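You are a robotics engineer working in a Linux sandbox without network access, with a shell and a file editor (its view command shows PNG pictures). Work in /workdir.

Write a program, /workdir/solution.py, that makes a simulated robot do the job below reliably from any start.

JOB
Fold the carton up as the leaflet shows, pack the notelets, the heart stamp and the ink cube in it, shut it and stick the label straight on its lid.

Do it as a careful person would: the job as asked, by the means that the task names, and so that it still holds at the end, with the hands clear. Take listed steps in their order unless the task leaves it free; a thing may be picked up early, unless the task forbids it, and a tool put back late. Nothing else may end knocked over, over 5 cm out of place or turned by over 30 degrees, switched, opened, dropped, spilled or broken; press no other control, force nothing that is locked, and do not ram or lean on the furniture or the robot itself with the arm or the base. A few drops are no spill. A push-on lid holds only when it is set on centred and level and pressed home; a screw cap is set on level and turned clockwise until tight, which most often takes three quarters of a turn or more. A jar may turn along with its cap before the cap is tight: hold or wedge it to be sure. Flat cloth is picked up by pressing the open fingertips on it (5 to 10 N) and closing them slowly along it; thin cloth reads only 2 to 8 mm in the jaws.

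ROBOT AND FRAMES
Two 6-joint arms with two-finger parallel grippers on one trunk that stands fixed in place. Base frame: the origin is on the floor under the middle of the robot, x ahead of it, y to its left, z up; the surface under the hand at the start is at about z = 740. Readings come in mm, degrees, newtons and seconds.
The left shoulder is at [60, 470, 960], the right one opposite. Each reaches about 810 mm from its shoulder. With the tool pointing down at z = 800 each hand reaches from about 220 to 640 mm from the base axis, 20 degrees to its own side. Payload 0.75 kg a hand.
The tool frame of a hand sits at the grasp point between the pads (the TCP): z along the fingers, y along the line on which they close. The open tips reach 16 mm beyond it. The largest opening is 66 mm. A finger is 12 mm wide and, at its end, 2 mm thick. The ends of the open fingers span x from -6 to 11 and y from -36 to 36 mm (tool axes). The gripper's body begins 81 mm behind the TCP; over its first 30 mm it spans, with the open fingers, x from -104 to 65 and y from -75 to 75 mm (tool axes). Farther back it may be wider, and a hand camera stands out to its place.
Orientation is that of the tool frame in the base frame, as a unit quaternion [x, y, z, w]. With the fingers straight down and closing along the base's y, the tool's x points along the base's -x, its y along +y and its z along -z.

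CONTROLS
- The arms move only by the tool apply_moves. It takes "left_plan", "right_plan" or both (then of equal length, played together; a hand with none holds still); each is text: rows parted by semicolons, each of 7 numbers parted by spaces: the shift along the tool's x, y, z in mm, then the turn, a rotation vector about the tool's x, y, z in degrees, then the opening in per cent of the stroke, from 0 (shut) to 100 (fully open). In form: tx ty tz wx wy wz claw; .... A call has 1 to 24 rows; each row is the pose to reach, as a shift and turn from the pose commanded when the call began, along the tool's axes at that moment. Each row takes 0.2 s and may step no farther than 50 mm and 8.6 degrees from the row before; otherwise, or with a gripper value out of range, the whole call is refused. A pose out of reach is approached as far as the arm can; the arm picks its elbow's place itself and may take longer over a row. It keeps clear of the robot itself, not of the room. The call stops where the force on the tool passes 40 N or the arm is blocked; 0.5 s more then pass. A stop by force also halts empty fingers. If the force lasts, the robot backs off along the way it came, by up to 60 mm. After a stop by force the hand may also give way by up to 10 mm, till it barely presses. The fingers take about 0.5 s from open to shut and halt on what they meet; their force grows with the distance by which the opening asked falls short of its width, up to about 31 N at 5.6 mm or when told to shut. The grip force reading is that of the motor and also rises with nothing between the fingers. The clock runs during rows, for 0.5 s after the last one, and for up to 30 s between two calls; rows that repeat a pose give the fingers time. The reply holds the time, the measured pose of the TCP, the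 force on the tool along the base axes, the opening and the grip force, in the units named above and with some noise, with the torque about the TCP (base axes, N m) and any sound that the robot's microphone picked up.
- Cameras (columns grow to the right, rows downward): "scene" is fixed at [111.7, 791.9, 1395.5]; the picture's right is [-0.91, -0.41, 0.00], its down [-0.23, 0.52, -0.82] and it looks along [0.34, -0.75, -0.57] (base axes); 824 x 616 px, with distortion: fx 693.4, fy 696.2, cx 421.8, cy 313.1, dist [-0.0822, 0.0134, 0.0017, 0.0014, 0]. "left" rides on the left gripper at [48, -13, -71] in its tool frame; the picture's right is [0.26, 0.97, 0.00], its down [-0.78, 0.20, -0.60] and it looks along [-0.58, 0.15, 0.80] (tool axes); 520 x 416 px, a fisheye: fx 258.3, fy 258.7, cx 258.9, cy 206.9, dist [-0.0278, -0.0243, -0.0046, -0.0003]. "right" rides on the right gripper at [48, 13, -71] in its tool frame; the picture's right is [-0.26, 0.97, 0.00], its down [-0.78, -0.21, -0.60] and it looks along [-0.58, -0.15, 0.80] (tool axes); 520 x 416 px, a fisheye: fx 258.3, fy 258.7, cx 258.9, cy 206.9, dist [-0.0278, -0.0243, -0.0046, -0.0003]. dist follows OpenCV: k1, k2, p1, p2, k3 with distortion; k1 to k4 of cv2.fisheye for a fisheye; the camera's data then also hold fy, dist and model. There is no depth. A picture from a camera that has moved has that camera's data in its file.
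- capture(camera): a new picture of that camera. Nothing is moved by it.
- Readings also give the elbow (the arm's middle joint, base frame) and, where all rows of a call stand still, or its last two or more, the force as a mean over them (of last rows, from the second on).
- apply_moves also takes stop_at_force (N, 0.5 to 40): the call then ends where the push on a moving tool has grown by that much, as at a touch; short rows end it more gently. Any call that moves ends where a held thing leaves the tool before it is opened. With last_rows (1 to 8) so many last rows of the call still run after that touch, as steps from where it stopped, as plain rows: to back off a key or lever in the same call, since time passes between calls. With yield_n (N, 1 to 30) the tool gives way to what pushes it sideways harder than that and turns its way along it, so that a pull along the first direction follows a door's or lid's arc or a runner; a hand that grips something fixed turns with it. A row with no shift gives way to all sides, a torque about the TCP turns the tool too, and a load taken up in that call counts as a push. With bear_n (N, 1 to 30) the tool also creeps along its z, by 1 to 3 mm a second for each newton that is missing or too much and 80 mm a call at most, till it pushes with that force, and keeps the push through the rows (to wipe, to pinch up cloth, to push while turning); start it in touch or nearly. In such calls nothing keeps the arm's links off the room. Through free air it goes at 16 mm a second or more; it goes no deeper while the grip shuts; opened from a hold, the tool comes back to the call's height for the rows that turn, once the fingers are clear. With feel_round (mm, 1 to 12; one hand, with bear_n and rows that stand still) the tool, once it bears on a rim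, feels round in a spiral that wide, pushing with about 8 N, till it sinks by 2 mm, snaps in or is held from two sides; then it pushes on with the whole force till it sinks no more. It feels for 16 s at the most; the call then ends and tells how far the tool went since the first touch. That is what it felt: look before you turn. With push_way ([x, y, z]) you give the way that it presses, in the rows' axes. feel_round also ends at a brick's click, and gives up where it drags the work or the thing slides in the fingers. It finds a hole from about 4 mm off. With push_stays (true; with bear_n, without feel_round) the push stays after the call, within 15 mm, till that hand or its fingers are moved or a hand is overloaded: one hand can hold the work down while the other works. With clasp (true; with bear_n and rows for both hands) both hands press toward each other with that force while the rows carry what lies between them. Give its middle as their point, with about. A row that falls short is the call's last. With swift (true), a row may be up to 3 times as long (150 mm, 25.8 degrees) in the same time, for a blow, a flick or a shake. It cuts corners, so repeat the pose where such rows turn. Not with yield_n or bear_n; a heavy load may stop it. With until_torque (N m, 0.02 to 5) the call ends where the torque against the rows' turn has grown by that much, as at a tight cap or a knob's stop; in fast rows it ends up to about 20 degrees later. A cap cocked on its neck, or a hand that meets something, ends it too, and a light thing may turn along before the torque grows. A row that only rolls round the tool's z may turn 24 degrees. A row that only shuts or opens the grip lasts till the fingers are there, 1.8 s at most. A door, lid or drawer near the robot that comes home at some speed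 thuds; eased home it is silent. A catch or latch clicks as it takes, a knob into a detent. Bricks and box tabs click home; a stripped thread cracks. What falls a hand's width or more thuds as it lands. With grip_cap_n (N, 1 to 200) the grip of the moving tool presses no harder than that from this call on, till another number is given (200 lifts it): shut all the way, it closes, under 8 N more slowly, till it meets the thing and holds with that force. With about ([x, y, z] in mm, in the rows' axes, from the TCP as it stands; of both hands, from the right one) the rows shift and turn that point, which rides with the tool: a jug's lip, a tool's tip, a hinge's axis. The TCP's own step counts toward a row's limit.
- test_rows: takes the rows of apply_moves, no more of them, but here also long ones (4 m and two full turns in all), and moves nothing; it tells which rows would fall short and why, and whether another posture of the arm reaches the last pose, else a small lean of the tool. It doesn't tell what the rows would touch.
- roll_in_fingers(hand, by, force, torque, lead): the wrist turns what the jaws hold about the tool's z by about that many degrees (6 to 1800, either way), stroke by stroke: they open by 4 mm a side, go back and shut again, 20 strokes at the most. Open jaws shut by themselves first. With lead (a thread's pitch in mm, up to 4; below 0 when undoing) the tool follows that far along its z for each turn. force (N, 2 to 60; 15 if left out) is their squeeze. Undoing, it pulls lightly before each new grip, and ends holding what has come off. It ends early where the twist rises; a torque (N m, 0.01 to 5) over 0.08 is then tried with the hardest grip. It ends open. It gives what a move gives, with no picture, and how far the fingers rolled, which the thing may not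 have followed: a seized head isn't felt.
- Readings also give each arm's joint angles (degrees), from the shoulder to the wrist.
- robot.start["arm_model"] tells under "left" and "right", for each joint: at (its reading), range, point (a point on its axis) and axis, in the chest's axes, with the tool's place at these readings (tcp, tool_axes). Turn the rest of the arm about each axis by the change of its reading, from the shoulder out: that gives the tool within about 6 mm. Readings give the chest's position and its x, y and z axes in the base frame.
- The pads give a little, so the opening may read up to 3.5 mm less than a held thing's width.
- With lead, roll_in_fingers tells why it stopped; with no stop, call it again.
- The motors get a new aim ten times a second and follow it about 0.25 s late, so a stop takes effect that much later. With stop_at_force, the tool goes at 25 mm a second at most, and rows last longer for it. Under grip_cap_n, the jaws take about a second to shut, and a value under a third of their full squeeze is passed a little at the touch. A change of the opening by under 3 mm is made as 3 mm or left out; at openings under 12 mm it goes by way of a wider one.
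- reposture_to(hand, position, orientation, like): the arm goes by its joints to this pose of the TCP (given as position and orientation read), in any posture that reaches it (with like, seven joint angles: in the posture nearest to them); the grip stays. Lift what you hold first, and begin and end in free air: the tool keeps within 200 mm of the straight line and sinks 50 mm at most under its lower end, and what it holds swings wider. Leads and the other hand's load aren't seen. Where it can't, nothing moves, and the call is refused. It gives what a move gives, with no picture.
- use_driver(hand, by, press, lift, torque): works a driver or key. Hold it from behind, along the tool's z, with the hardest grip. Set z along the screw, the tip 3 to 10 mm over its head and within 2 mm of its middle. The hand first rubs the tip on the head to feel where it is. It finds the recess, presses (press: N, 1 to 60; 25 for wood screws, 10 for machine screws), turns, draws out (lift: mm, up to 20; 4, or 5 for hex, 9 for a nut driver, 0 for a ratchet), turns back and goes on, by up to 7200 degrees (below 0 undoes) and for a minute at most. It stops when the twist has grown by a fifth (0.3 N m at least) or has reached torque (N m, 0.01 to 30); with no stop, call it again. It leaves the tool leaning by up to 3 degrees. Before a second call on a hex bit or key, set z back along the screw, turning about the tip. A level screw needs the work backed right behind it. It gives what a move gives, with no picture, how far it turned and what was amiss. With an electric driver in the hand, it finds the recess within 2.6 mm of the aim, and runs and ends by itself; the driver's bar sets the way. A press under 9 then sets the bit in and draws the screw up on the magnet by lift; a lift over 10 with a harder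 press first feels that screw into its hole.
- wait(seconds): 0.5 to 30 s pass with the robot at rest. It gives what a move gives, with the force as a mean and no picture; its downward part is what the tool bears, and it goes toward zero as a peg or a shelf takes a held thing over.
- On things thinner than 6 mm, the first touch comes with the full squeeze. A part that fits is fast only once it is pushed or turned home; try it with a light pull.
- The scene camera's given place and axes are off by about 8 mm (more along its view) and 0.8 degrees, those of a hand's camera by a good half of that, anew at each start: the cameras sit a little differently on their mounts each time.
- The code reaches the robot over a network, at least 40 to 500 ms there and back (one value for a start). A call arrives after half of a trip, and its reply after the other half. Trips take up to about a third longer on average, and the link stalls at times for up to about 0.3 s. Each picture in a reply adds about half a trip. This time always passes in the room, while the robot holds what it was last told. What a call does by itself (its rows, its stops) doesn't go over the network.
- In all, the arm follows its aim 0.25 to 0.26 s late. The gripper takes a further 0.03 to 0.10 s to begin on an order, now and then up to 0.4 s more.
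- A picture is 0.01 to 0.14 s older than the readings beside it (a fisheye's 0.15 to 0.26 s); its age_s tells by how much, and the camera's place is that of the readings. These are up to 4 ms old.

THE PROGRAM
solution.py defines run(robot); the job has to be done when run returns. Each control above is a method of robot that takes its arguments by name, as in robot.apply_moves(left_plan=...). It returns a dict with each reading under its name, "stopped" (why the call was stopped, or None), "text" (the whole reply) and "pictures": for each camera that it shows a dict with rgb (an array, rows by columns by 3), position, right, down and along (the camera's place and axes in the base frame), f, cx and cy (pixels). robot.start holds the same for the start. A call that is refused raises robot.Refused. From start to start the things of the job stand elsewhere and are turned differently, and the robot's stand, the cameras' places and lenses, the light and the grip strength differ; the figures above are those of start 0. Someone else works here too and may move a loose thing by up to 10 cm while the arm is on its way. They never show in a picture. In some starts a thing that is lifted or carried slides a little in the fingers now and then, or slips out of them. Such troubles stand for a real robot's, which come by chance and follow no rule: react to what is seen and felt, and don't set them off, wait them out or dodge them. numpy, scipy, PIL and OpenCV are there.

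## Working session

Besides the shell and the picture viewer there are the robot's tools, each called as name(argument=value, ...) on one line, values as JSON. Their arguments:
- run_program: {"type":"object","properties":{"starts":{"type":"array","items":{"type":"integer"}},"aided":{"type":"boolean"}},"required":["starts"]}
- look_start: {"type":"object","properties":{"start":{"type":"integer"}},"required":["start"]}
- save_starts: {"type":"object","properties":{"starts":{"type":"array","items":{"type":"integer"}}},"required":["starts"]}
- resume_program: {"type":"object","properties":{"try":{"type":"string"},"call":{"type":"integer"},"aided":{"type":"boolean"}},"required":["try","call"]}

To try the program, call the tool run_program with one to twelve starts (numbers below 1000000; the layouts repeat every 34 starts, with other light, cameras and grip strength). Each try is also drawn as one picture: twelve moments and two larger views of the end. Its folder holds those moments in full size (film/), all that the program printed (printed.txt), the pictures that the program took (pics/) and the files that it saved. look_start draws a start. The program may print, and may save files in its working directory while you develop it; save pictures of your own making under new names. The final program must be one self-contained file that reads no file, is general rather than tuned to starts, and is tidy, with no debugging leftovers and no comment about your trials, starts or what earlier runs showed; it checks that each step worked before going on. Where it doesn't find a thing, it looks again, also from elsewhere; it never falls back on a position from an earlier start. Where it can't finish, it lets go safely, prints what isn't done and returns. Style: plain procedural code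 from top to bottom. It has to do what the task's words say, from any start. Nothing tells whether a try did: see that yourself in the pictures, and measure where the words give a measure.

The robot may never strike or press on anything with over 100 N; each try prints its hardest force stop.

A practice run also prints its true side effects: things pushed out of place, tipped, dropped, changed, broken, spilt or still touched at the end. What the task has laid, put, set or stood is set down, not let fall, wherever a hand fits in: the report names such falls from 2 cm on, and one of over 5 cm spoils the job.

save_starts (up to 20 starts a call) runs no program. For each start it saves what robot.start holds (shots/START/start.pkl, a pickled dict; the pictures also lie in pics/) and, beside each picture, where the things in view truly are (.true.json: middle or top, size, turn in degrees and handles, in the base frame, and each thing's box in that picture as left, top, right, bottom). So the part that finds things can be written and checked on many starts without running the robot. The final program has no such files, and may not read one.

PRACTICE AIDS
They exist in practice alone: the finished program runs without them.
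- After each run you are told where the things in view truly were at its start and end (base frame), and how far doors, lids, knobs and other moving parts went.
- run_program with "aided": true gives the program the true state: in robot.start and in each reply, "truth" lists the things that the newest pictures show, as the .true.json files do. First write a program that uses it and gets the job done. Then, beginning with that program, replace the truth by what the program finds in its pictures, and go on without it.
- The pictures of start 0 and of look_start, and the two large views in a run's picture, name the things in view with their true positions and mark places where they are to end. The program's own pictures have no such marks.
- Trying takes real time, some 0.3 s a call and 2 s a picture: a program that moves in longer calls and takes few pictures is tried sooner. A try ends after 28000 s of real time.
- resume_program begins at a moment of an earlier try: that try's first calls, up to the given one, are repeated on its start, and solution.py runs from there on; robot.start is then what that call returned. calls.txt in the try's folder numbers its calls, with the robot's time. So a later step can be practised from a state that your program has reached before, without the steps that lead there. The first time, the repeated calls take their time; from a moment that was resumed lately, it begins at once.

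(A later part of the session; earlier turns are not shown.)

```bash
cd /workdir/f; cat e.py
```

```text
# ---------------------------------------------------------------- the first look round

# Views as (mm ahead, mm to the hand's own side, height, lean to that side, lean ahead, the camera's side)
HIGH_VIEWS = [(-20, 110, 280, 0, 0, -90), (0, 130, 170, 15, 0, 0), (-20, 70, 160, 22, -12, -50)]
LOW_VIEWS = [(0, 40, 60, 22, 12, -55), (0, 30, 60, 28, -10, 50), (-10, 20, 60, 18, 30, 0)]
ASIDE = (-10, 310, 290, 0, 0, -90)


def view_pose(h, view, x=350, y=0):
    s, (ahead, aside, z, du, dv, az) = SIDE[h], view
    return over(x + ahead, y - s * aside, z, tilt(s * du, dv, 90 - s * (90 - az)))


def stand_aside(h):
    travel(h, view_pose(h, ASIDE))


def take_views(views, x=350, y=0):
    """Pictures from both hands in turn, while the other stands aside."""
    pics = []
    for h in HANDS:
        for pose in [view_pose(h, view, x, y) for view in views]:
            if is_free(h, pose):
                travel(h, pose)
                pics.append(look(h))
        stand_aside(h)
    return pics


def map_things(pics):
    for pic in pics:
        pic['pose'] = camera_pose(pic['hand'], pic['q'])
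    map_table(pics)
    for name in SIZE:
        search(name, pics)


def survey():
    """Find everything on the table, and measure the arms and the cameras on the flat blank."""
    pics, fitted, places = [], [], []
    for h in sorted(HANDS, key=lambda h: -abs(now(h)[0][1])):
        stand_aside(h)
        pics.append(look(h))
    pics += take_views(HIGH_VIEWS)
    for pic in pics:
        place = search_place(pic, {})[0]
        if place is not None and fit_rim(pic, place):
            fitted.append(pic)
            places.append(place)
    if min(sum(pic['hand'] == h for pic in fitted) for h in HANDS) < 2:
        raise Failed('the flat carton is not seen well')
    groups = [(np.median(places, 0), fitted)]
    place, misfit = calibrate(groups)
    if misfit > 2.5:
        raise Failed('the pictures of the flat carton do not agree')
    S['place'] = place
    map_things(pics)
    for pic in take_views(LOW_VIEWS, np.clip(place[0], 320, 400), np.clip(place[1], -80, 80)):
        found = search_place(pic, {}, place)[0]
        if found is not None and fit_rim(pic, found):
            if np.linalg.norm(found - place) > 14:
                place = found
                groups.append((place, []))
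            groups[-1][1].append(pic)
    S['place'], misfit = calibrate(groups)
    if misfit > 2.5:
        raise Failed('the pictures of the flat carton do not agree')
    map_things(pics)


# ---------------------------------------------------------------- watching the carton

def parked(h):
    return at(SIDE[h] * 190, 0, 150, tilt(SIDE[h] * 10, 0, own(h)), 100)


def front_view(h):
    return at(SIDE[h] * 150, -30, 130, tilt(SIDE[h] * 8, 0, -90), 100)


def along_wing(h):
    return at(SIDE[h] * 80, -40, 130, tilt(SIDE[h] * 8, 0, -90), 100)


def visit(h, pose):
    """Travel to a view, unless the hand is about there or cannot be; True if it is there."""
    p, R = aim(h)
    if np.linalg.norm(p - pose[0]) < 25 and np.linalg.norm(to_vec(R.T @ pose[1])) < 8:
        return True
    for view in (pose, back(pose, 0, 50), (pose[0] + [50, 0, 20],) + pose[1:], (pose[0] + [-50, -SIDE[h] * 50, 20],) + pose[1:]):
        if is_free(h, view, 10):
            travel(h, view)
            return True
    return False


def observe(h, view=parked, also=None):
    """Look at the carton with one hand, from one view or two, and update its place and angles; returns how far it has moved."""
    before, more = S['place'], [look(h)] if also and visit(h, also(h)) else []
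    for pose in (view and view(h), front_view(h) if view is parked else parked(h), view_pose(h, HIGH_VIEWS[0])):
        if pose and not visit(h, pose):
            continue
        pic = look(h)
        fit = track([pic] + more, before, S['angles'], S['unsure'])
        halfway = {**S['angles'], **{name: np.mean(limits) for name, limits in S['unsure'].items()}}
        for angles in (S['angles'], halfway)[:1 + bool(S['unsure'])]:
            if fit[2] < 0.75 or np.linalg.norm(fit[0] - before) > 12:
                found = search_place(pic, angles, before)[0]
                if found is not None:
                    fit = max(fit, track([pic] + more, found, angles, S['unsure']), key=lambda fit: fit[2])
        if fit[2] > 0.55:
            S['place'], S['angles'] = fit[:2]
            return np.linalg.norm((S['place'] - before) * [1, 1, 1.5])
        more = []
    raise Failed('the carton does not look as it should')


# ---------------------------------------------------------------- holding the carton down and dragging it

def on_flap(h):
    return at(SIDE[h] * 143, 0, 4, tilt(SIDE[h] * 20, 0, own(h)), 100)


def on_base(h):
    return at(SIDE[h] * 17, -8, 4, tilt(SIDE[h] * 17, 0, 90 + SIDE[h] * 68), 0)


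def on_side(h):
    """The fingers astride a side wall; once the carton is packed they lean away from where the tuck flap will swing."""
    v, z, lean = (-12, 35, -33) if len(S['packed']) == 3 else (-10, 32, -25)
    return at(SIDE[h] * 73, v, z, tilt(0, lean, -90), 60)


def on_wall(h):
    """The fingers astride the front wall, so that the leaning hand stays between the wings."""
    return at(-SIDE[h] * 18, -46, 32, tilt(SIDE[h] * 15, 0, own(h)), 50)


def on_outer(h):
    """The shut fingertips on a flat outer wall, with the hand turned to suit the arm and not the carton."""
    origin, M = frame(S['place'])
    x, y, _ = origin + SIDE[h] * 112 * M[:, 0]
    return opened(over(x, y, 2.5, tilt(SIDE[h] * 15, np.clip((340 - x) / 8, -20, 15), own(h))), 0)


def on_floor(h):
    return at(SIDE[h] * 15, 0, 2.5, tilt(SIDE[h] * 12, 0, own(h)), 100 if max(S['angles']['front'], S['angles']['back']) < 20 else 66)


def on_floor_across(h):
    return at(0, 0, 2.5, tilt(0, 12 if S['place'][0] < 330 else -8, -90), 100)


def on_lid(h):
    return at(0, 0, 51, tilt(SIDE[h] * 5, 0, own(h)), 100)


def on_board(h):
    """The shut fingertips on a free part of the parts board, well away from the carton."""
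    (centre, R, half), carton = S['things']['board'], cKDTree(carton_points())
    spots = sorted(product((-52, 52), (-115, -45, 45, 115)), key=lambda spot: 2 * abs(spot[1]) - carton.query(centre + R @ [*spot, half[2]])[0])
    for x, y, _ in (centre + R @ [*spot, 0] for spot in spots):
        for lean in (0, 20):
            pose = opened(over(x, y, BOARD[2] + 2, tilt(0, -lean, -90)), 0)
            if is_free(h, back(pose, 0, 8), 7) and is_free(h, back(pose, 25, 50), 7):
                return pose
    raise Failed('there is no room for a finger on the parts board')


CLAMPS = (on_side, on_wall)


def touch(h, spot, force):
    """Bring a hand to a spot, watched by the other if that is free, and push down or clamp there."""
    if not S['holds']:
        visit(OTHER[h], parked(OTHER[h]))
    travel(h, back(spot(h), 25, 50))
    if not S['holds'] and observe(OTHER[h]) > 15:
        raise Failed('the carton has been moved')
    S['holds'][h], pose = spot, spot(h)
    go(h, back(pose, 0, 8), step=25, rest=0)
    go(h, pose, step=4, rest=0)
    if spot in CLAMPS:
        go(h, opened(pose, 0), rest=3, grip_cap_n=20)
        if spot is on_side and not 2 < opening(h) < 10:
            raise Failed('the side wall is not between the fingers')
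    press(h, [0, 0, -force], shares=(0.25, 0.5, 0.75, 1))


def release():
    """Take the hands that hold the carton off it."""
    holds, S['holds'] = S['holds'], {}
    for h, spot in holds.items():
        press(h, [0, 0, 2])
        pose = now(h) + (55 if spot in CLAMPS else S['grip'][h],)
        if spot in CLAMPS:
            path = [back(pose, distance) for distance in (0, 0, 0, 8, 18, 32, 45)]
            path += [(path[-1][0] + SIDE[h] * aside * frame(S['place'])[1][:, 0],) + pose[1:] for aside in (15, 35)]
        else:
            path = [back(pose, 0, z) for z in (5, 12, 30, 60)]
        follow({h: path}, rest=0, grip_cap_n=200)
    for h in holds:
        visit(h, parked(h))


def pinned():
    """Whether the parts board lies on a flap of the flat blank."""
    return S['angles']['front'] < 80 and box_gap(carton_points(), *S['things']['board']).min() < 4


def drag_ways():
    """The ways {hand: spot} to take hold of the carton for dragging it, and whether each can also turn it."""
    angles = S['angles']
    floors = [on_floor, on_floor_across] if angles['back'] < 20 else [on_floor]
    if angles['lid'] > 75:
        return [({h: on_lid}, False) for h in HANDS]
    if min(angles['left top'], angles['right top']) > 80:
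        overhung = angles['tuck'] > 30 and angles['lid'] > -12
        return [({h: spot}, True) for spot in ([on_side] if overhung else CLAMPS) for h in HANDS]
    if angles['front'] > 80:
        return [({h: on_wall}, True) for h in HANDS] + [({h: on_floor}, False) for h in HANDS]
    if pinned():
        return [({'left': spot, 'right': on_board}, False) for spot in floors + [on_outer]]
    return [(dict.fromkeys(HANDS, on_outer), True)] + [({h: spot}, False) for spot in floors for h in HANDS]


def drag(goal, way):
    """Slide the carton to a place."""
    release()
    forces = {h: {on_side: 1, on_wall: 1, on_lid: 8, on_board: 10}.get(spot, 20 if pinned() else 12) for h, spot in way.items()}
    for h, spot in way.items():
        touch(h, spot, forces[h])
    for h in set(HANDS) - set(way):
        stand_aside(h)
    move, paths, push = goal - S['place'], {}, {}
    n = int(max(np.linalg.norm(move[:2]) / 12, abs(move[2]) / 3)) + 2
    turns, shifts = carried(S['place'] + np.outer(np.arange(1, n + 1) / n, move))
    for h in (h for h in way if way[h] is not on_board):
        p, R = now(h)
        paths[h] = [(M @ p + t, M @ R, S['grip'][h]) for M, t in zip(turns, shifts)]
        taut = SIDE[h] * 0.2 * frame(goal)[1][:, 0] * (way[h] is on_outer)
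        push[h] = forces[h] * (0.3 * unit(paths[h][-1][0] - p + 1e-6) + taut - [0, 0, 1]), TIP
    follow(paths, push=push)
    S['place'] = goal
    release()
    observe(next(iter(way)))


# ---------------------------------------------------------------- choosing where the carton lies for a step

def carried(places):
    """The turns and shifts that take the carton from where it is to each of these places."""
    origin, M = frame(S['place'])
    turns = Rot.from_rotvec(places[:, 2:] * [0, 0, 1], degrees=True).as_matrix() @ M.T
    return turns, np.c_[places[:, :2], np.full(len(places), TABLE)] - turns @ origin


def joint_ease(needs, places):
    """For each place of the carton, the degrees that the joints have to spare on these paths [(hand, poses)]."""
    turns, shifts = carried(places)
    ease = []
    for h, path in needs:
        p, R = [np.array([pose[k] for pose in path]) for k in (0, 1)]
        q, spare = postures(h, p @ turns.transpose(0, 2, 1) + shifts[:, None], turns[:, None] @ R)
        jump = abs(np.diff(q, axis=1)).max((1, 2), initial=0)
        ease.append(np.minimum(np.minimum(spare - 1.5, q[..., 4] / 2 - 4).min(1), 100 - jump))
    return np.min(ease, 0)


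def hand_ease(needs, place):
    """The millimetres that the hands have to spare to the things round the carton, with the carton at this place."""
    (turn,), (shift,) = carried(place[None])
    balls = np.vstack([hand_at(h, pose) for h, path in needs for pose in path])
    return (clearance(balls[:, :3] @ turn.T + shift) - balls[:, 3]).min() - 4


def price(ease):
    return 20 * np.exp(-np.maximum(ease, -30) / 3)


def drag_plans():
    """The places that the carton may be dragged to, its own first, and for each the effort and the way of holding it."""
    yaws = np.r_[S['place'][2], np.arange(-130, -49, 10)]
    places = np.vstack([S['place'], np.stack(np.meshgrid(np.arange(260, 481, 12.0), np.arange(-200, 201, 16.0), yaws), -1).reshape(-1, 3)])
    ways, efforts = [way for way in drag_ways() if not set(way[0]) & set(S['load'])], []
    for way, turns in ways:
        needs = holding(way)
        ease = joint_ease(needs, places)
        ease = np.minimum(ease, min(ease[0], hand_ease(needs, places[0])))
        efforts.append(price(2 * ease) + (3 if turns else np.where(places[:, 2] == yaws[0], 4, np.inf)))
    effort = np.min(efforts, 0) + np.linalg.norm((places - places[0]) * [1, 1, 2], axis=1) / 120
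    effort[0] = 0
    for place in S['shunned']:
        effort += 8 * (np.linalg.norm((places - place) * [1, 1, 2], axis=1) < 35)
    return places, effort, [ways[k][0] for k in np.argmin(efforts, 0)]


def holding(way):
    return [(h, [spot(h), back(spot(h), 25, 50)]) for h, spot in way.items() if spot is not on_board]


def best_place(needs, places, effort, ways, gap=2):
    """The cost of doing these paths at the best of the places, with this gap round the carton, and the number of that place."""
    joints, best = joint_ease(needs, places), (np.inf, None)
    turns, shifts = placed(S['place'], S['angles'])
    points = (np.einsum('nij,nj->ni', turns[EDGE_PANEL], EDGE_POINT) + shifts[EDGE_PANEL])[::2]
    touching = (clearance(points) < 3).sum()
    for i in np.argsort(price(joints) + effort):
        if price(joints[i]) + effort[i] >= min(best[0], 200):
            break
        turns, shifts = carried(S['place'] + np.outer(np.arange(1, 11) / 10, places[i] - S['place']))
        moved = points @ turns.transpose(0, 2, 1) + shifts[:, None]
        ease = min(joints[i], clearance(moved[-1]).min() - gap, moved[-1][moved[-1][:, 2] < TABLE + 5, 0].min() - S['table edge'] + 12)
        if price(ease) + effort[i] < best[0]:
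            total = price(min(ease, hand_ease(needs + holding(ways[i] if i else {}), places[i]))) + effort[i]
            if total < best[0] and (clearance(moved) < 3).sum(1).max() <= 1.2 * touching:
                best = total, i
    return best


def arrange(options, needs, extra=lambda option: 0):
    """Of several ways to do a step, pick the easiest and drag the carton to where it can be done; needs(option) gives its paths."""
    for attempt in range(5):
        (places, effort, ways), best = drag_plans(), (200, None, None)
        effort[1:] += 2 * attempt
        for option in sorted(options, key=extra):
            if extra(option) < best[0]:
                cost, i = best_place(needs(option), places, effort, ways)
                best = min(best, (cost + extra(option), i, option), key=lambda plan: plan[0])
        cost, i, option = best
        if cost > 14 and (attempt == 0 or pinned()):
            # First bring the carton to where it has room and can be turned.
            turning = dict.fromkeys(HANDS, on_outer) if S['angles']['front'] < 80 else drag_ways()[0][0]
            i = best_place(holding(turning), places, effort / 4, ways, 14)[1] or i
        if i is None:
            break
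        if i == 0:
            return option
        drag(places[i], ways[i])
    raise Failed('the carton cannot be brought to a place with room for this')


def carry(h, path):
    """Take a loaded hand to the start of path() over the carton, with the other hand watching whether that has moved."""
    for _ in range(3):
        if joint_ease([(h, path())], S['place'][None])[0] < 0 or hand_ease([(h, path())], S['place']) < -2:
            arrange([h], lambda h: [(h, path())])
        visit(OTHER[h], parked(OTHER[h]))
        travel(h, path()[0])
        if observe(OTHER[h]) < 8:
            return
    raise Failed('the carton does not lie still')


def prepare(hands, paths, spot):
    """Arrange the carton for one of these hands to follow its paths while the other holds it at a spot; returns the working hand."""
    holds = {h: {OTHER[h]: spot} for h in hands}
    h = arrange(hands, lambda h: [(h, path) for path in paths(h)] + holding(holds[h]), lambda h: 2 * (S['holds'] != holds[h]))
    if S['holds'] != holds[h]:
        release()
        touch(OTHER[h], spot, 5 if spot is on_side else 21)
    return h
```

```bash
cd /workdir/f; sed -n 1,400p g.py
```

```text
# ---------------------------------------------------------------- bending panels

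def chain(name):
    """The hinges from the base out to a panel."""
    return [] if name == 'base' else chain(PANELS[name][0]) + [name]


def angles_of(name):
    return tuple(S['angles'][hinge] for hinge in chain(name))


def clamped(grip, mark, width=0):
    """The pose that clamps a panel. A grip is (hand, panel, u, v on the blank); a mark is the hinges' angles and the hand's slant."""
    h, name, u, v = grip
    s = SIDE[h]
    R, t = fold(dict(zip(chain(name), mark)))[name]
    tool = R @ axes(-rot('z', s * mark[-1]) @ np.r_[PANELS[name][2], 0], [0, 0, s])
    return at(*(R @ [s * u, v, 0] + t), tool, width / 0.66, TIP - [0, s * max(width, CARD) / 2, 0])


def bend_path(grip, marks):
    start = opened(clamped(grip, marks[0]), 36)
    return [back(start, 50), start] + sweep(clamped, grip, marks, 30)


def clamp(grip, mark, width, force):
    """Come in over a panel's free edge and shut the fingers on it."""
    h, pose = grip[0], opened(clamped(grip, mark), width)
    travel(h, back(pose, 50))
    go(h, pose, step=18, rest=0)
    go(h, opened(pose, 0), rest=3, grip_cap_n=force)


def close_under(grip, mark):
    """Shut the fingers on a panel while the one under it stays where it is."""
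    follow({grip[0]: [clamped(grip, mark, width) for width in (32, 24, 16, 8, 0)]}, rest=3, grip_cap_n=14)


def let_go(grip, mark, width, distance=50):
    h, pose = grip[0], opened(clamped(grip, mark), width)
    S['angles'].update(zip(chain(grip[1]), mark))
    go(h, pose, rest=2, grip_cap_n=200)
    go(h, back(pose, distance), rest=0)


def overbend(grip, marks, seconds, **options):
    """Swing a clamped panel through the marks, give the crease time at the farthest, and let it go at the last."""
    farthest = np.argmax([max(mark[:-1]) for mark in marks])
    follow({grip[0]: sweep(clamped, grip, marks[:farthest + 1], 7)}, rest=0, **options)
    wait(seconds)
    follow({grip[0]: sweep(clamped, grip, marks[farthest:], 8)})
    let_go(grip, marks[-1], 20)


def pinch_path(h, edge, v, roll):
    s = SIDE[h]
    return [finger_at(s * (edge + 5), v, 0, tilt(0, 0, -90), [s, 0, 0], 66), finger_at(s * (edge - 57), v, 0, tilt(-s * roll, 0, -90), [-s, 0, 0], 66)]


def pinch(h, edge, v, roll):
    """Catch a flat flap's edge with the outer fingertip and bend the flap up by rolling the hand about the inner one."""
    s, R = SIDE[h], tilt(SIDE[h] * S['lean'][h], 0, -90)
    start, inward = finger_at(s * (edge + 5), v, 0, R, [s, 0, 0], 66), [-s, 0, 0]
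    travel(h, back(start, 0, 70))
    go(h, back(start, 0, 7), step=30, rest=0)
    go(h, start, step=3.6, push={h: ([0, 0, -9], TIP)}, rest=0)
    press(h, [0, 0, -18], pad(R, inward, 24), (0.75, 1))
    before = local(h)[0]
    send({h: [opened(S['command'][h], 42)] * 5}, grip_cap_n=11)
    width, S['joints'][h], slide = opening(h) + 1, read_joints(h), s * (local(h)[0] - before)
    # The lean shares the push between the fingers: the one that bears too little slides over the card.
    if slide > 1.5 or width < 50:
        S['lean'][h] = np.clip(S['lean'][h] + (0.7 if slide < -4 else -0.5), -1, 4)
    pivot, R = pad(R, inward, width), frame(S['place'])[1].T @ now(h)[1]
    spot, rolled, caught = local(h, pivot), R, False
    if width > 50:
        path = [at(*spot, rot('y', -s * roll * t) @ R, 42 / 0.66, pad(R, inward, width - 3 * t * t)) for t in np.arange(1, 6) / 5]
        follow({h: path}, push={h: ([0, 0, -18], pivot)}, rest=0)
        rolled, caught = rot('y', -s * roll) @ R, opening(h) > 46
        if caught:
            wait(3)
        follow({h: path[-1:]}, push={h: ([0, 0, -5], pivot)})
    ends = [(4, rolled, min(100, (opening(h) + 3) / 0.66)), (8, rolled, 100), (50, rolled, 100), (80, R, 100)]
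    go(h, *[at(*(spot + [0, 0, z]), tool, grip, pivot) for z, tool, grip in ends], turn=7, rest=0, grip_cap_n=200)
    return caught


def lift_edge(h, names, edge, v, roll):
    """Pinch a flat flap until its edge stands high enough for a finger to get under it."""
    caught = False
    for _ in range(5):
        if sum(S['angles'][name] for name in names) > (6 if caught else 14):
            return
        caught = pinch(h, edge, v, roll)
        S['angles'][names[-1]] += 16 * caught
        observe(h, None)
    raise Failed('the edge of the %s does not come up' % names[-1])


# ---------------------------------------------------------------- the front and back walls

WALLS = {'front': (93, -71, [(0, 55, -10), (60, 42, -35), (90, 10, -62), (124, -5, -62), (82, 0, -75)]),
         'back': (99, 71, [(0, 55, 20), (50, 45, 42), (85, 15, 60), (104, 0, 60), (62, 0, 56)])}


def wall_plan(h, wall):
    """The grip on a wall's ear, the marks that raise the wall by it, and the way of the finger that scoops the ear up."""
    u, v, marks = WALLS[wall]
    grip = (h, '%s %s ear' % (h, wall), u, v)
    end = clamped(grip, marks[0], 40)
    R = frame(S['place'])[1].T @ end[1]
    return grip, marks, [finger_at(SIDE[h] * u, v * 72 / 71, z, R, [0, 0, -1], 40) for u, z in ((125, 60), (122, 4.5), (106, 4))] + [end]


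def wall_paths(h, wall):
    grip, marks, scoop = wall_plan(h, wall)
    return [pinch_path(h, 114.5, grip[3] * 66 / 71, 32), scoop + sweep(clamped, grip, marks, 30) + [back(clamped(grip, marks[-1], 20), 50)]]


def raise_wall(wall):
    h = prepare(HANDS, lambda h: wall_paths(h, wall), on_flap)
    ear = '%s %s ear' % (h, wall)
    S['unsure'] = {wall: (0, 90), ear: (-10, 45)}
    for _ in range(3):
        observe(h)
        if S['angles'][wall] > 40:
            return
        lift_edge(h, [ear], 114.5, WALLS[wall][1] * 66 / 71, 32)
        grip, marks, scoop = wall_plan(h, wall)
        travel(h, scoop[0])
        go(h, scoop[1], step=25, rest=0)
        go(h, *scoop[2:], step=6, rest=0)
        close_under(grip, marks[0])
        follow({h: sweep(clamped, grip, marks[:3], 6)}, rest=0)
        overbend(grip, marks[2:], 5, grip_cap_n=200)
        S['angles'].update({wall: marks[-1][0] - 8, ear: 8})
    raise Failed('the %s wall does not stay up' % wall)


def back_plan(h, goal=157):
    marks = [angles_of('lid'), (90, 0), (125, -35), (goal, 90 - goal), (102, -34), (92, -35)]
    return (h, 'lid', 48, 142), [mark + (-48,) for mark in marks]


def set_back_wall():
    """Press the back wall far over by the lid, so that it springs back to upright."""
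    h = prepare(HANDS, lambda h: [bend_path(*back_plan(h))], on_flap)
    S['unsure'] = {'back': (30, 110), 'lid': (-50, 20), 'left back ear': (-45, 20), 'right back ear': (-45, 20)}
    for goal in (157, 161, 165):
        observe(h)
        if S['angles']['back'] > 82:
            return
        grip, marks = back_plan(h, goal)
        clamp(grip, marks[0], 46, 200)
        follow({h: sweep(clamped, grip, marks[:2], 6)}, rest=0)
        press(h, [0, 0, -6])
        top, force, M = local(h)[2], 12, frame(S['place'])[1]
        follow({h: sweep(clamped, grip, marks[1:3], 8)}, rest=0, push={h: (M @ [0, -4, -8], TIP)})
        follow({h: sweep(clamped, grip, marks[2:4], 8)}, push={h: (M @ [0, -2, -force], TIP)})
        for _ in range(3):
            angle = 180 - np.degrees(np.arcsin(np.clip(1 - (top - local(h)[2]) / 50, 0, 1)))
            force += np.clip(0.9 * (goal - angle), -5, 6)
            follow({h: [aim(h) + (0,)] * 4}, push={h: ([0, 0, -force], TIP)})
        follow({h: sweep(clamped, grip, marks[3:5], 9)})
        let_go(grip, marks[5], 46, 70)
        S['angles'].update({'back': 89, 'left back ear': -33, 'right back ear': -33})
    raise Failed('the back wall does not stay upright')


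def on_front(h, mark):
    """The shut fingertips on the outer face of the front wall, at the wall's angle."""
    R, t = fold({'front': mark[0]})['front']
    return at(*(R @ [SIDE[h] * 30, -84, -1.5] + t), tilt(SIDE[h] * 15, -14, own(h)), 0)


def set_front_wall():
    """Press the front wall far over with a fingertip, so that it springs back to upright."""
    h = prepare(HANDS, lambda h: [sweep(on_front, h, [[20], [153]], 30)], on_flap)
    S['unsure'] = {'front': (40, 110), 'left front ear': (-30, 20), 'right front ear': (-30, 20)}
    for goal in (153, 157, 161):
        observe(h)
        start, M = S['angles']['front'] - 24, frame(S['place'])[1]
        if S['angles']['front'] > 82:
            return
        travel(h, back(on_front(h, [start]), 0, 60))
        go(h, on_front(h, [start]), step=20, rest=0)
        follow({h: sweep(on_front, h, [[start], [125]], 9)}, push={h: (M @ [0, 1.5, 0], TIP)}, rest=0)
        way, force = M @ unit([0, 0.45, -1.9]), 9
        follow({h: sweep(on_front, h, [[125], [goal]], 7.5)}, push={h: (force * way, TIP)})
        for _ in range(2):
            _, v, z = local(h)
            force += np.clip(0.9 * (goal - 1 - np.degrees(np.arctan2(z - CARD / 2, -46 - v))), -5, 6)
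            follow({h: [aim(h) + (0,)] * 4}, push={h: (force * way, TIP)})
        follow({h: sweep(on_front, h, [[goal], [68]], 11)}, rest=0)
        go(h, back(aim(h), 0, 30), rest=0)
        S['angles'].update({'front': 89, 'left front ear': -15, 'right front ear': -15})
    raise Failed('the front wall does not stay upright')


# ---------------------------------------------------------------- the ears, the wings and the tuck flap

def flap_plan(h, name):
    """The grip on a flap and the marks that bend it far enough to stay folded."""
    *parents, angle = start = angles_of(name)
    if name == 'tuck':
        wall = parents[0]
        return (h, name, 28, 208), [mark + (-22,) for mark in (start, (wall, -35, max(angle, 55)), (wall, -75, 115), (wall, -48, 66))]
    if name.endswith('wing'):
        first = start + (np.interp(parents[1], [-40, 0], [45, 70]),)
        return (h, name, 97, 152), [first] + [(parents[0], 0, a, 73) for a in (max(angle, 30), 148, 90)]
    if 'back' in name:
        return (h, name, 101, 69), [start + (np.interp(angle, [-30, 45], [56, 73]),), (90, max(angle, 45), 73), (90, 150, 81), (90, 92, 78)]
    # The hand leans away from the lid while its motor swings past it.
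    first = start + (np.interp(angle, [20, 70], [-83, -95]),)
    return (h, name, 99, -69), [first, (90, max(angle, 75), -95), (90, 110, -95), (90, 150, -85), (90, 110, -95), (90, 92, -95)]


def fold_flap(name):
    hands, ear, wing = HANDS if name == 'tuck' else name.split()[:1], name.endswith('ear'), name.endswith('wing')
    h = prepare(hands, lambda h: [bend_path(*flap_plan(h, name))], on_flap if ear else on_side)
    S['unsure'] = {name: (-45, 110)} if ear else {'lid': (-55, 15), name: (-15, 100)}
    for _ in range(3):
        observe(h, parked, along_wing if wing else None)
        if S['angles'][name] > (48 if name == 'tuck' else 76 if wing else 70):
            return
        grip, marks = flap_plan(h, name)
        clamp(grip, marks[0], 30 if ear else 38, 14)
        overbend(grip, marks, 4)
        S['angles'].update({name: 62, 'lid': -37} if name == 'tuck' else {name: 85})
    raise Failed('the %s does not stay folded' % name)


# ---------------------------------------------------------------- the side walls

def side_plan(h):
    """The grip on a side flap, the marks that raise it, and the way of the finger that curls its end up."""
    s, grip = SIDE[h], (h, h + ' inner', 156, 0)
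    marks = [(8, 11, 48, 0), (45, 8, 22, 0), (93, 3, 4, 0), (41, 3, 6, 0)]
    way = [(192, 60, 8), (192, 12, 8), (189, 2, 9), (177, 2, 9), (166, 20, 12), (151, 36, 16), (143, 39, 19)]
    return grip, marks, [finger_at(s * u, 0, z, tilt(s * lean, 0, -90), [s, 0, 0], 40) for u, z, lean in way] + [clamped(grip, marks[0], 40)]


def side_paths(h):
    grip, marks, curl = side_plan(h)
    return [pinch_path(h, 181, 6, 28), curl + sweep(clamped, grip, marks, 30) + [back(clamped(grip, marks[-1], 20), 50)]]


def raise_side(h):
    prepare([h], side_paths, on_base)
    S['unsure'] = {h + ' outer': (0, 70), h + ' inner': (0, 45)}
    for _ in range(3):
        observe(h, front_view)
        if S['angles'][h + ' outer'] > 28:
            return
        lift_edge(h, chain(h + ' inner'), 181, 6, 28)
        grip, marks, curl = side_plan(h)
        travel(h, curl[0])
        go(h, curl[1], step=25, rest=0)
        go(h, *curl[2:], step=6, rest=0)
        close_under(grip, marks[0])
        overbend(grip, marks, 3)
    raise Failed('the %s side does not stay up' % h)


def on_inner(h, mark, off=0):
    """The inner fingertip on the outer face of an inner wall. A mark is the side's two angles, the lean, the opening and how far out it touches."""
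    s, (outer, inner, lean, width, out) = SIDE[h], mark
    R, t = fold({h + ' outer': outer, h + ' top': inner / 2, h + ' inner': inner / 2})[h + ' inner']
    tool = tilt(s * lean, -8, -90)
    return at(*(R @ [s * (130.6 + out), 0, -off] + t), tool, width / 0.66, pad(tool, [-s, 0, 0], width + np.interp(outer + inner, [150, 190], [4, 0])))


def roll_marks(h):
    outer, top, inner = angles_of(h + ' inner')
    inner += top
    marks = [(88, 40, 25, 38, 26), (90, 90, 22, 39, 29), (90, 113, 18, 36, 33), (90, 145, 12, 27, 32), (90, 160, 6, 19, 30)]
    if inner < 35:
        return [(outer, inner, 32, 38, 26)] + marks
    return [(outer, inner, 26, 44, 28), (90, max(inner, 90), 20, 38, 31)] + [mark for mark in marks[2:] if mark[1] > inner + 10]


def roll_path(h):
    marks = roll_marks(h)
    start = on_inner(h, marks[0], 16)
    return [back(start, 15, 40), start] + sweep(on_inner, h, marks, 11)


def latch(h):
    """Squeeze a rolled side wall flat while easing it up, then press it down until its tabs click."""
    s, R, z = SIDE[h], tilt(0, -8, -90), 21
    go(h, at(s * 69.5, 0, z, R, 15 / 0.66), step=4)
    for width in (11.8, 8.6, 5.2):
        for _ in range(4):
            z += 2
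            follow({h: [at(s * (76.6 - max(width, 6) / 2), 0, z - d, R, width / 0.66) for d in (2, 1, 0)]}, push={h: ([0, 0, 5], TIP)})
            if opening(h) < max(width + 1.5, 6.2):
                break
    pose, S['joints'][h] = opened(now(h), 2.9), read_joints(h)
    follow({h: [pose]}, rest=3)
    for depth in (3, 6, 9, 12, 15):
        follow({h: [back(pose, 0, d - depth) for d in (1.5, 0)]}, push={h: ([0, 0, -14], TIP)})
        if S['clicked']:
            break
    press(h, [0, 0, 0])


def roll_side(h):
    prepare([h], lambda h: [roll_path(h)], on_base)
    S['unsure'] = {h + ' outer': (20, 95), h + ' inner': (-40, 100)}
    for _ in range(3):
        observe(h, front_view)
        if min(angles_of(h + ' top')) > 80:
            S['angles'].update(dict.fromkeys(chain(h + ' inner'), 90))
            return
        path = roll_path(h)
        travel(h, path[0])
        go(h, path[1], step=15, rest=0)
        follow({h: path[2:]}, rest=0)
        S['clicked'] = False
        for _ in range(3):
            if not S['clicked']:
                latch(h)
        send({h: [opened(S['command'][h], 40)] * 3})
        go(h, back(now(h), 55), rest=0)
        S['angles'].update(zip(chain(h + ' inner'), (90, 90, 90) if S['clicked'] else (60, 50, 50)))
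    raise Failed('the %s inner wall does not click home' % h)


# ---------------------------------------------------------------- packing

SLOTS = {'left': (-26, 4), 'back': (26, 20.5), 'front': (26, -18.5)}
PADS = TIP - [0, 0, 7]


def view_thing(h, name):
    """Find a thing anew and look at it from close by."""
    if name not in S['things']:
        search(name)
    x, y, z = S['things'][name][0]
    for lean in (0, 15, 30):
        pose = over(x - 25, y, z - TABLE + 85, tilt(0, -lean, -90))
        if is_free(h, pose):
            travel(h, pose)
            spot_again(h, name)
            return
    raise Failed('the %s is out of reach' % name)


def slot_of(name):
    """The notelets lie on the left; of the two cubes, the first goes to the back."""
    if name == 'notelets':
        return SLOTS['left']
    first = [other for other in S['packed'] if other not in (name, 'notelets')]
    return SLOTS['front' if first else 'back']


def put_pose(name, style):
    return at(*slot_of(name), CARD + 12, tilt(0, -style[0], style[1]), (SIZE[name][0] + 8) / 0.66, PADS)


def put_path(name, style):
    return [back(put_pose(name, style), 62), put_pose(name, style)]


def take_pose(name, style):
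    """A style is the hand's lean and its camera's side in the carton, and how the thing is turned there."""
    centre, R, half = S['things'][name]
    R = R @ rot('z', style[2]) @ tilt(0, -style[0], style[1])
    return centre + [0, 0, 12 - half[2]] - R @ PADS, R, 100


def grasp_cost(h, name, style):
    take, put = take_pose(name, style), put_pose(name, style)
    balls, inside = hand_at(h, take), hand_at(h, put)
    others = np.min([box_gap(balls[:, :3], *thing) for key, thing in S['things'].items() if key not in (name, 'board')], 0)
    walls = carton_points()
    walls = cKDTree(walls[walls[:, 2] > TABLE + 3])
    q, spare = postures(h, np.array([take[0], back(take, 0, 50)[0]]), np.array([take[1]] * 2))
    ease = min(spare.min() - 1.5, q[:, 4].min() - 8, (np.minimum(others, walls.query(balls[:, :3])[0]) - balls[:, 3]).min() - 2,
               (walls.query(inside[:, :3])[0] - inside[:, 3]).min())
    return price(ease) + style[0] / 20 + abs(q[0] - postures(h, *put[:2])[0]).max() / 100


def take(h, name):
    view_thing(h, name)
    turns = (0, 180) if name == 'notelets' else (0, 90, 180, 270)
    costs = {style: grasp_cost(h, name, style) for style in product(range(0, 36, 5), (-90, 90), turns)}
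    origin, M = frame(S['place'])
    if all(abs((S['things'][name][0] - origin) @ M[:, :2]) < (70, 45)):
        style = min(costs, key=costs.get)   # it lies askew in the carton and would move along with that
    else:
        style = arrange(costs, lambda style: [(h, put_path(name, style))], costs.get)
    travel(h, back(take_pose(name, style), 0, 45))
    if spot_again(h, name) > 12:
        raise Failed('the %s has been moved' % name)
    style = min([style[:2] + (turn,) for turn in turns], key=lambda style: np.linalg.norm(take_pose(name, style)[1] - aim(h)[1]))
    pose = take_pose(name, style)
    go(h, back(pose, 0, 25), pose, step=15)
```

```bash
cd /workdir/f; sed -n 401,760p g.py
```

```text
    settle(h, 1.5, 2)
    go(h, opened(pose, 0), rest=4, grip_cap_n=20)
    if not -5 < opening(h) - SIZE[name][0] < 3:
        raise Failed('the %s is not well between the fingers' % name)
    S['load'][h] = name, style, pose
    del S['things'][name]
    go(h, back(pose, 0, 40)[:2], step=15, rest=0)


def still_held(h, name):
    if opening(h) < SIZE[name][0] - 8 or S['reply'][h + '_grip_force'] < 5:
        del S['load'][h]
        raise Failed('the %s has slipped out of the fingers' % name)


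def pack(name, h='right'):
    release()
    visit(OTHER[h], parked(OTHER[h]))
    if h not in S['load']:
        take(h, name)
    still_held(h, name)
    style, size = S['load'][h][1], SIZE[name]
    carry(h, lambda: put_path(name, style))
    still_held(h, name)
    pose = put_pose(name, style)
    go(h, back(pose, 62)[:2])
    settle(h, 1, 3)
    pose = (pose[0] - slid(h, name, style),) + pose[1:]
    go(h, back(pose, 50)[:2], pose[:2], step=12)
    still_held(h, name)
    go(h, pose, rest=2, grip_cap_n=200)
    del S['load'][h]
    go(h, back(pose, 65), step=15, rest=0)
    middle = at(*slot_of(name), 0, np.eye(3), point=np.zeros(3))[0][:2]
    spot, likeness = find_top(look(h), 'packed ' + name, TABLE + CARD + size[2], middle - 45, middle + 45)
    if likeness < 0.6 or np.linalg.norm(spot[:2] - middle) > 15:
        raise Failed('the %s does not lie in its place in the carton' % name)
    S['packed'].append(name)


def slid(h, name, style):
    """How far the thing in the fingers sits to the side of where it was gripped."""
    p, R = now(h)
    top = p + R @ PADS + [0, 0, SIZE[name][2] - 12]
    spot, likeness = find_top(look(h), name, top[2], top[:2] - 40, top[:2] + 40)
    shift = np.r_[spot[:2] - top[:2], 0]
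    return shift - R[:, 1] * (shift @ R[:, 1]) if likeness > 0.65 and np.linalg.norm(shift) < 16 else np.zeros(3)


def pack_cube():
    """Go on with the cube that is under way, or else begin with the one that is farther off."""
    cubes = [name for name in ('heart stamp', 'ink cube') if name not in S['packed']]
    shoulder = S['model']['right']['point'][1]
    pack(max(cubes, key=lambda name: np.linalg.norm(S['things'][name][0] - shoulder) if name in S['things'] else np.inf))


# ---------------------------------------------------------------- shutting the lid

RAISED = 15    # the lid's angle while its tuck flap is folded under
TUCKED = 128   # far enough for the tuck flap to pass the front wall, with spring left in it to hold the lid


def lid_way(angle):
    return np.array([np.sin(np.radians(angle)), -np.cos(np.radians(angle))])


def fork(h, mark):
    """The rear fingertip on the lid's outer face. A mark is the lid's angle, the lean, the opening and how far from the lid's end it touches."""
    lid, lean, width, low = mark
    v, z = np.array([46, 51.75]) - 89.5 * lid_way(lid) + low * lid_way(max(lid, lean)) + 0.8 * lid_way(max(lid, lean) + 90)
    return finger_at(SIDE[h] * 15, v, z, rot('x', lean) @ tilt(SIDE[h] * 12, 0, own(h)), [0, 1, 0], width)


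def vee(h, mark):
    """One fingertip on the lid and one on the tuck flap, each at a fixed distance from their crease. A mark is the two angles."""
    lid, tuck = mark
    d = 27 * lid_way(lid) + 0.8 * lid_way(lid + 90) - 26 * lid_way(lid + tuck - 180) - 0.8 * lid_way(lid + tuck - 270)
    return fork(h, (lid, np.degrees(np.arctan2(d[1], d[0])), np.linalg.norm(d), 27))


def width_for(h, tuck):
    """The opening that gives the tuck flap this angle, with the fingertips where they have come to lie on the card."""
    R = frame(S['place'])[1].T @ now(h)[1]
    rear, front = [local(h, pad(R, [0, way, 0], opening(h) - 1.6))[1:] - [46, 51.75] for way in (1, -1)]
    a, b = 89.5 - np.linalg.norm(rear), np.linalg.norm(front - 89.5 * unit(rear))
    return np.sqrt(a * a + b * b + 2 * a * b * np.cos(np.radians(tuck))) + 1.6


def shut_paths(h):
    """The way to the lid, round the tuck flap's edge, the fold that takes it under, down into the carton, off the flap, and the last push."""
    marks = [(min(S['angles']['lid'], -14), 2, 66, 27), (-12, 0, 66, 27), (RAISED, -14, 66, 22), (23, -47, 66, 18)]
    p, R, grip = fork(h, marks[0])
    start = (p + frame(S['place'])[1] @ [0, 9, 0], R, grip)
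    return [[back(start, 0, 65), start], sweep(fork, h, marks, 6.5) + [fork(h, marks[-1])] * 2 + [vee(h, (RAISED, 56))] * 2,
            sweep(vee, h, [(RAISED, 56), (RAISED, 110)], 7), sweep(vee, h, [(RAISED, TUCKED), (72, TUCKED)], 4.5),
            sweep(fork, h, [(72, 45, 26, 27), (73, 20, 34, 27), (74, 0, 44, 27), (74, 0, 58, 27)], 7),
            sweep(fork, h, [(74, 0, 58, 27), (91, 0, 58, 27)], 3.2)]


def fold_under(h, path):
    """Squeeze the tuck flap toward the lid while pushing down, so that the two do not slip out of the fingers."""
    pinched = vee(h, (RAISED, TUCKED))
    for force in (3, 6, 9):
        bear = {h: ([0, 0, -force], TIP)}
        follow({h: path}, push=bear)
        for _ in range(3):
            if 18 < width_for(h, TUCKED - 4) < opening(h):
                follow({h: [opened(pinched, min(width_for(h, TUCKED), opening(h) - 3) - 0.5)]}, push=bear, rest=2)
        if 19.5 < opening(h) < width_for(h, TUCKED - 8):
            follow({h: [pinched[:2] + (S['grip'][h],)]}, push={h: ([0, 0, -2], TIP)})
            return
        follow({h: [opened(path[0], 60)] * 3})
    raise Failed('the tuck flap slips out of the fingers')


def shut_lid():
    """Fold the tuck flap under between the fingers, lead it in behind the front wall and press the lid down."""
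    if S['angles']['lid'] < 80:
        if S['angles']['tuck'] < 42:
            fold_flap('tuck')
        S['unsure'] = {'lid': (-55, 25), 'tuck': (10, 110)}
        h = prepare(HANDS, lambda h: [sum(shut_paths(h), [])[::2]], on_side)
        observe(h)
        if S['angles']['tuck'] < 42:
            raise Failed('the tuck flap has sprung back')
        S['unsure'] = {'lid': (-55, 92), 'tuck': (10, 110)}
        behind, upright, under, down, out, home = shut_paths(h)
        travel(h, behind[0])
        go(h, behind[1], step=18, rest=0)
        follow({h: upright}, rest=0)
        if np.linalg.norm(now(h)[0] - aim(h)[0]) > 14:
            raise Failed('the lid does not come up between the fingers')
        fold_under(h, under)
        S['angles'].update(lid=RAISED, tuck=TUCKED)
        release()
        bear = {h: ([0, 0, -3], TIP)}
        follow({h: [pose[:2] + (S['grip'][h],) for pose in down]}, push=bear, rest=0)
        follow({h: out}, push=bear, rest=0)
        follow({h: home}, push={h: ([0, 0, -6], TIP)}, rest=2)
        wait(6)
        S['angles'].update(lid=90, tuck=90)
        S['unsure'] = {'lid': (-55, 92)}
        press(h, [0, 0, 2])
        follow({h: [back(now(h), 0, z) + (S['grip'][h],) for z in (5, 12, 30, 60)]}, rest=0)
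        observe(h)
    if S['angles']['lid'] < 80:
        raise Failed('the lid does not stay shut')
    S['angles'].update(lid=90, tuck=90)


# ---------------------------------------------------------------- the label

LID_TOP, LABEL_SPOT, HANGS = 50.5, (20, 0), 58   # the label stands out of the fingers by HANGS
LABEL_STYLES = list(product((55, 62), (0, -12, 12, -24, 24, -32), (180, 0)))


def jaw(site, mark):
    """The lower fingertip at a mark (along the label, up, opening). A site is an origin, the label's axes and a style: slope, slant, camera side."""
    (origin, M, (slope, slant, side)), (along, up, width) = site, mark
    R = M @ rot('x', 90 - slope) @ rot('y', -slant) @ tilt(0, 0, side)
    return origin + M @ [0, along, up] - R @ pad(R, -M[:, 1], width), R, width / 0.66


def feeder_site(style):
    centre, M, _ = S['things']['label']
    return centre - 35 * M[:, 1], M, style


def lid_site(style, aside=0):
    origin, M = frame(S['place'])
    return origin + M @ [LABEL_SPOT[0] + aside, LABEL_SPOT[1] + 35, LID_TOP], M, style


def lay_pose(site, mark):
    """The label's far end at the site while the fingers sink; a mark is the slope of the label's chord and the length that stands out."""
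    chord = mark[1] * (1 - np.radians(min(site[2][0] - mark[0], 42)) ** 2 / 10)
    return jaw(site, (-chord * np.cos(np.radians(mark[0])), chord * np.sin(np.radians(mark[0])), 0))


def free_pose(site, hangs, up, width):
    """The upper finger presses the label's near end on, so that the lower one can open away from its glue."""
    along = 25 - 0.945 * hangs - width * np.sin(np.radians(98))
    return jaw(site[:2] + ((98,) + site[2][1:],), (along, up - width * np.cos(np.radians(98)), width))


def lay_path(style):
    site = lid_site(style)
    return [back(lay_pose(site, (style[0], HANGS)), 0, 40), lay_pose(site, (7, HANGS)), free_pose(site, HANGS, 0, 24), free_pose(site, HANGS, 30, 44)]


def peel_cost(h, style):
    path = [jaw(feeder_site(style), mark) for mark in [(-8, 35, 30), (-7, -10, 36), (10, 3, 0), (32, 80, 0)]]
    balls = np.vstack([hand_at(h, pose) for pose in path])
    gaps = np.min([box_gap(balls[:, :3], *thing) for key, thing in S['things'].items() if key not in ('label', 'feeder')], 0) - balls[:, 3]
    ease = min(joint_ease([(h, path)], S['place'][None])[0], gaps.min() - 4)
    return price(ease) + abs(style[1]) / 12 + (style[0] - 55) / 7


def peel_label(h):
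    """Take the label by the end that hangs over the feeder's edge and peel it off."""
    view_thing(h, 'label')
    costs = {style: peel_cost(h, style) for style in LABEL_STYLES}
    style = arrange(costs, lambda style: [(h, lay_path(style))], costs.get)
    travel(h, jaw(feeder_site(style), (-8, 35, 30)))
    if spot_again(h, 'label') > 12:
        raise Failed('the label has been moved')
    site = feeder_site(style)
    go(h, jaw(site, (-8, 20, 36)), jaw(site, (-7, -10, 36)), step=15)
    settle(h, 1.8, 2)
    go(h, jaw(site, (5, -10, 36)), jaw(site, (10, 2, 30)), step=4)
    follow({h: sweep(jaw, site, [(10, 2, 30), (14, 8, 0)], 4.5)}, rest=3, grip_cap_n=200)
    go(h, *[jaw(site, mark) for mark in [(17, 20, 0), (27, 42, 0), (35, 65, 0), (30, 90, 0)]], step=6)
    S['load'][h] = 'label', style, jaw(site, (10, 3, 0))


def label_in_hand(h, style):
    """Show the held label to the other hand; returns the style that lays it straight, the fingers' place across it and its free length."""
    travel(h, jaw((np.array([350, 50, TABLE + 175]), rot('z', 180), (60, style[1] / 2, style[2])), (0, 0, 0)))
    p, R = now(h)
    M = R @ (rot('y', -style[1]) @ tilt(0, 0, style[2])).T @ rot('x', -90)
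    for x, z in ((350, 130), (325, 115), (375, 145)):
        visit(OTHER[h], over(x, -60, z, tilt(22, 0, 0)))
        pic = look(OTHER[h])
        pic['pose'] = M.T @ (pic['pose'][0] - p - R @ TIP), M.T @ pic['pose'][1]
        spot, likeness = find_top(pic, 'peeled label', 0, (-55, -30), (55, 80))
        turn = (spot[3] + 180) % 360 - 180
        if likeness > 0.55 and abs(turn) < 30:
            break
    else:
        del S['load'][h]
        raise Failed('the label is not in the fingers')
    aside, along, _ = -rot('z', -turn) @ spot[:3]
    if abs(turn) < 2 and abs(35 - along - HANGS) < 7:
        return style, aside - np.clip(aside, -2, 2), HANGS
    return (style[0], style[1] + turn, style[2]), aside, 35 - along


def stick_label(h='left'):
    watcher = OTHER[h]
    if h not in S['load']:
        peel_label(h)
    stand_aside(watcher)
    style, aside, hangs = label_in_hand(h, S['load'][h][1])
    carry(h, lambda: lay_path(style))
    stand_aside(watcher)
    site = lid_site(style, aside)
    first = lay_pose(site, (style[0], hangs))
    go(h, back(first, 0, 28), back(first, 0, 13), step=8)
    settle(h, 1.2, 2)
    del S['load'][h]
    go(h, back(first, 0, 4), step=3, rest=0)
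    follow({h: sweep(lay_pose, site, [(style[0] + 4, hangs), (7, hangs)], 3.5)})
    follow({h: [jaw(site, (-0.945 * hangs, 6.5, width)) for width in (5, 12, 18, 24)]})
    go(h, free_pose(site, hangs, 3, 24), rest=0, turn=5)
    pushing = {h: ([0, 0, -8], pad(aim(h)[1], site[1][:, 1], 24))}
    follow({h: [free_pose(site, hangs, 0, width) for width in (24, 24, 24, 24, 28, 32, 36, 40, 44)]}, push=pushing, rest=2)
    go(h, free_pose(site, hangs, 8, 44), step=4, rest=0)
    go(h, free_pose(site, hangs, 40, 44), step=10, rest=0)


def on_label(v, up, width, side):
    return at(LABEL_SPOT[0], LABEL_SPOT[1] + v, LID_TOP - 1.6 + 0.04 * v + up, tilt(0, -8, side), width / 0.66)


def smooth_path(side):
    """The two ends of the label, and a view of it."""
    return [on_label(28, 0, 38, side), on_label(-28, 0, 38, side), on_label(28 * np.sign(side), 70, 66, side)]


def smooth_label():
    """Press the label on all over and check how it lies."""
    h, side = arrange(list(product(HANDS, (-90, 90))), lambda way: [(way[0], smooth_path(way[1]))])
    observe(OTHER[h])
    travel(h, on_label(28, 30, 13, side))
    for width, v in product((13, 38), (28, 14, 0, -14, -28)):
        go(h, back(aim(h), 0, 10), back(aim(h), 0, 11), on_label(v, 11, width, side), on_label(v, 2, width, side), step=15, rest=0)
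        follow({h: [on_label(v, 0, width, side)] * 3}, push={h: ([0, 0, -6], TIP)}, rest=0)
    go(h, on_label(-28, 8, 38, side), on_label(-28, 40, 66, side), smooth_path(side)[-1], rest=0)
    origin = frame(S['place'])[0]
    spot, likeness = find_top(look(h), 'peeled label', TABLE + LID_TOP, origin[:2] - 110, origin[:2] + 110)
    observe(h)
    if likeness < 0.62:
        raise Failed('the label is not seen on the lid')
    turn = (spot[3] - S['place'][2] + 180) % 360 - 180
    if abs(turn) > 5:
        print('The label sits %.0f degrees askew.' % abs(turn))


# ---------------------------------------------------------------- the job

def back_off():
    """Open the hands that carry nothing and draw both clear of the carton."""
    for h in HANDS:
        if h not in S['holds'] and now(h)[0][2] < TABLE + 210:
            press(h, [0, 0, 0])
            pose = now(h) + (S['grip'][h] if h in S['load'] else min(100, opening(h) / 0.66 + 30),)
            follow({h: [pose] * 3})
            for away in (back(pose, 35, 15), back(pose, 0, 40)):
                if posture(h, *away[:2]) is not None:
                    go(h, away, step=12, rest=0)
                    break
    release()


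def insist(step, *arguments):
    """Do a step; after a mishap, back off, look again and begin it anew."""
    for attempt in range(5):
        try:
            if attempt:
                back_off()
                if step is not survey:
                    observe('right' if 'left' in S['load'] else 'left')
            step(*arguments)
            S.update(unsure={}, shunned=[])
            return
        except (Failed, ValueError, S['robot'].Refused) as trouble:
            print('Trouble:', trouble)
            if attempt:
                S['shunned'].append(S['place'])
    raise Failed('five attempts have failed')


def withdraw():
    """Put back what a hand still carries and take both hands clear."""
    for h, (_, _, pose) in list(S['load'].items()):
        travel(h, back(pose, 0, 45))
        go(h, pose[:2], step=12)
        del S['load'][h]
        go(h, opened(pose, 66), back(opened(pose, 66), 0, 60), rest=2)
    back_off()
    for h in HANDS:
        visit(h, view_pose(h, ASIDE))


def run(robot):
    begin(robot)
    steps = [('finding the things', survey)]
    steps += [('raising the %s wall' % wall, raise_wall, wall) for wall in ('back', 'front')]
    steps += [('setting the back wall upright', set_back_wall), ('setting the front wall upright', set_front_wall)]
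    steps += [('folding in the %s %s ear' % key, fold_flap, '%s %s ear' % key) for key in product(HANDS, ('front', 'back'))]
    steps += [('raising the %s side' % h, raise_side, h) for h in ('right', 'left')]
    steps += [('rolling in the %s side' % h, roll_side, h) for h in ('left', 'right')]
    steps += [('folding the ' + name, fold_flap, name) for name in ('right wing', 'left wing', 'tuck')]
    steps += [('packing the notelets', pack, 'notelets'), ('packing the first cube', pack_cube), ('packing the second cube', pack_cube)]
    steps += [('shutting the lid', shut_lid), ('sticking the label on', stick_label), ('pressing the label down', smooth_label)]
    try:
        while steps:
            insist(*steps[0][1:])
            del steps[0]
    except Failed:
        print('Not done:', '; '.join(step[0] for step in steps))
    try:
        withdraw()
    except (Failed, robot.Refused) as trouble:
        print('The hands could not be taken clear:', trouble)
```

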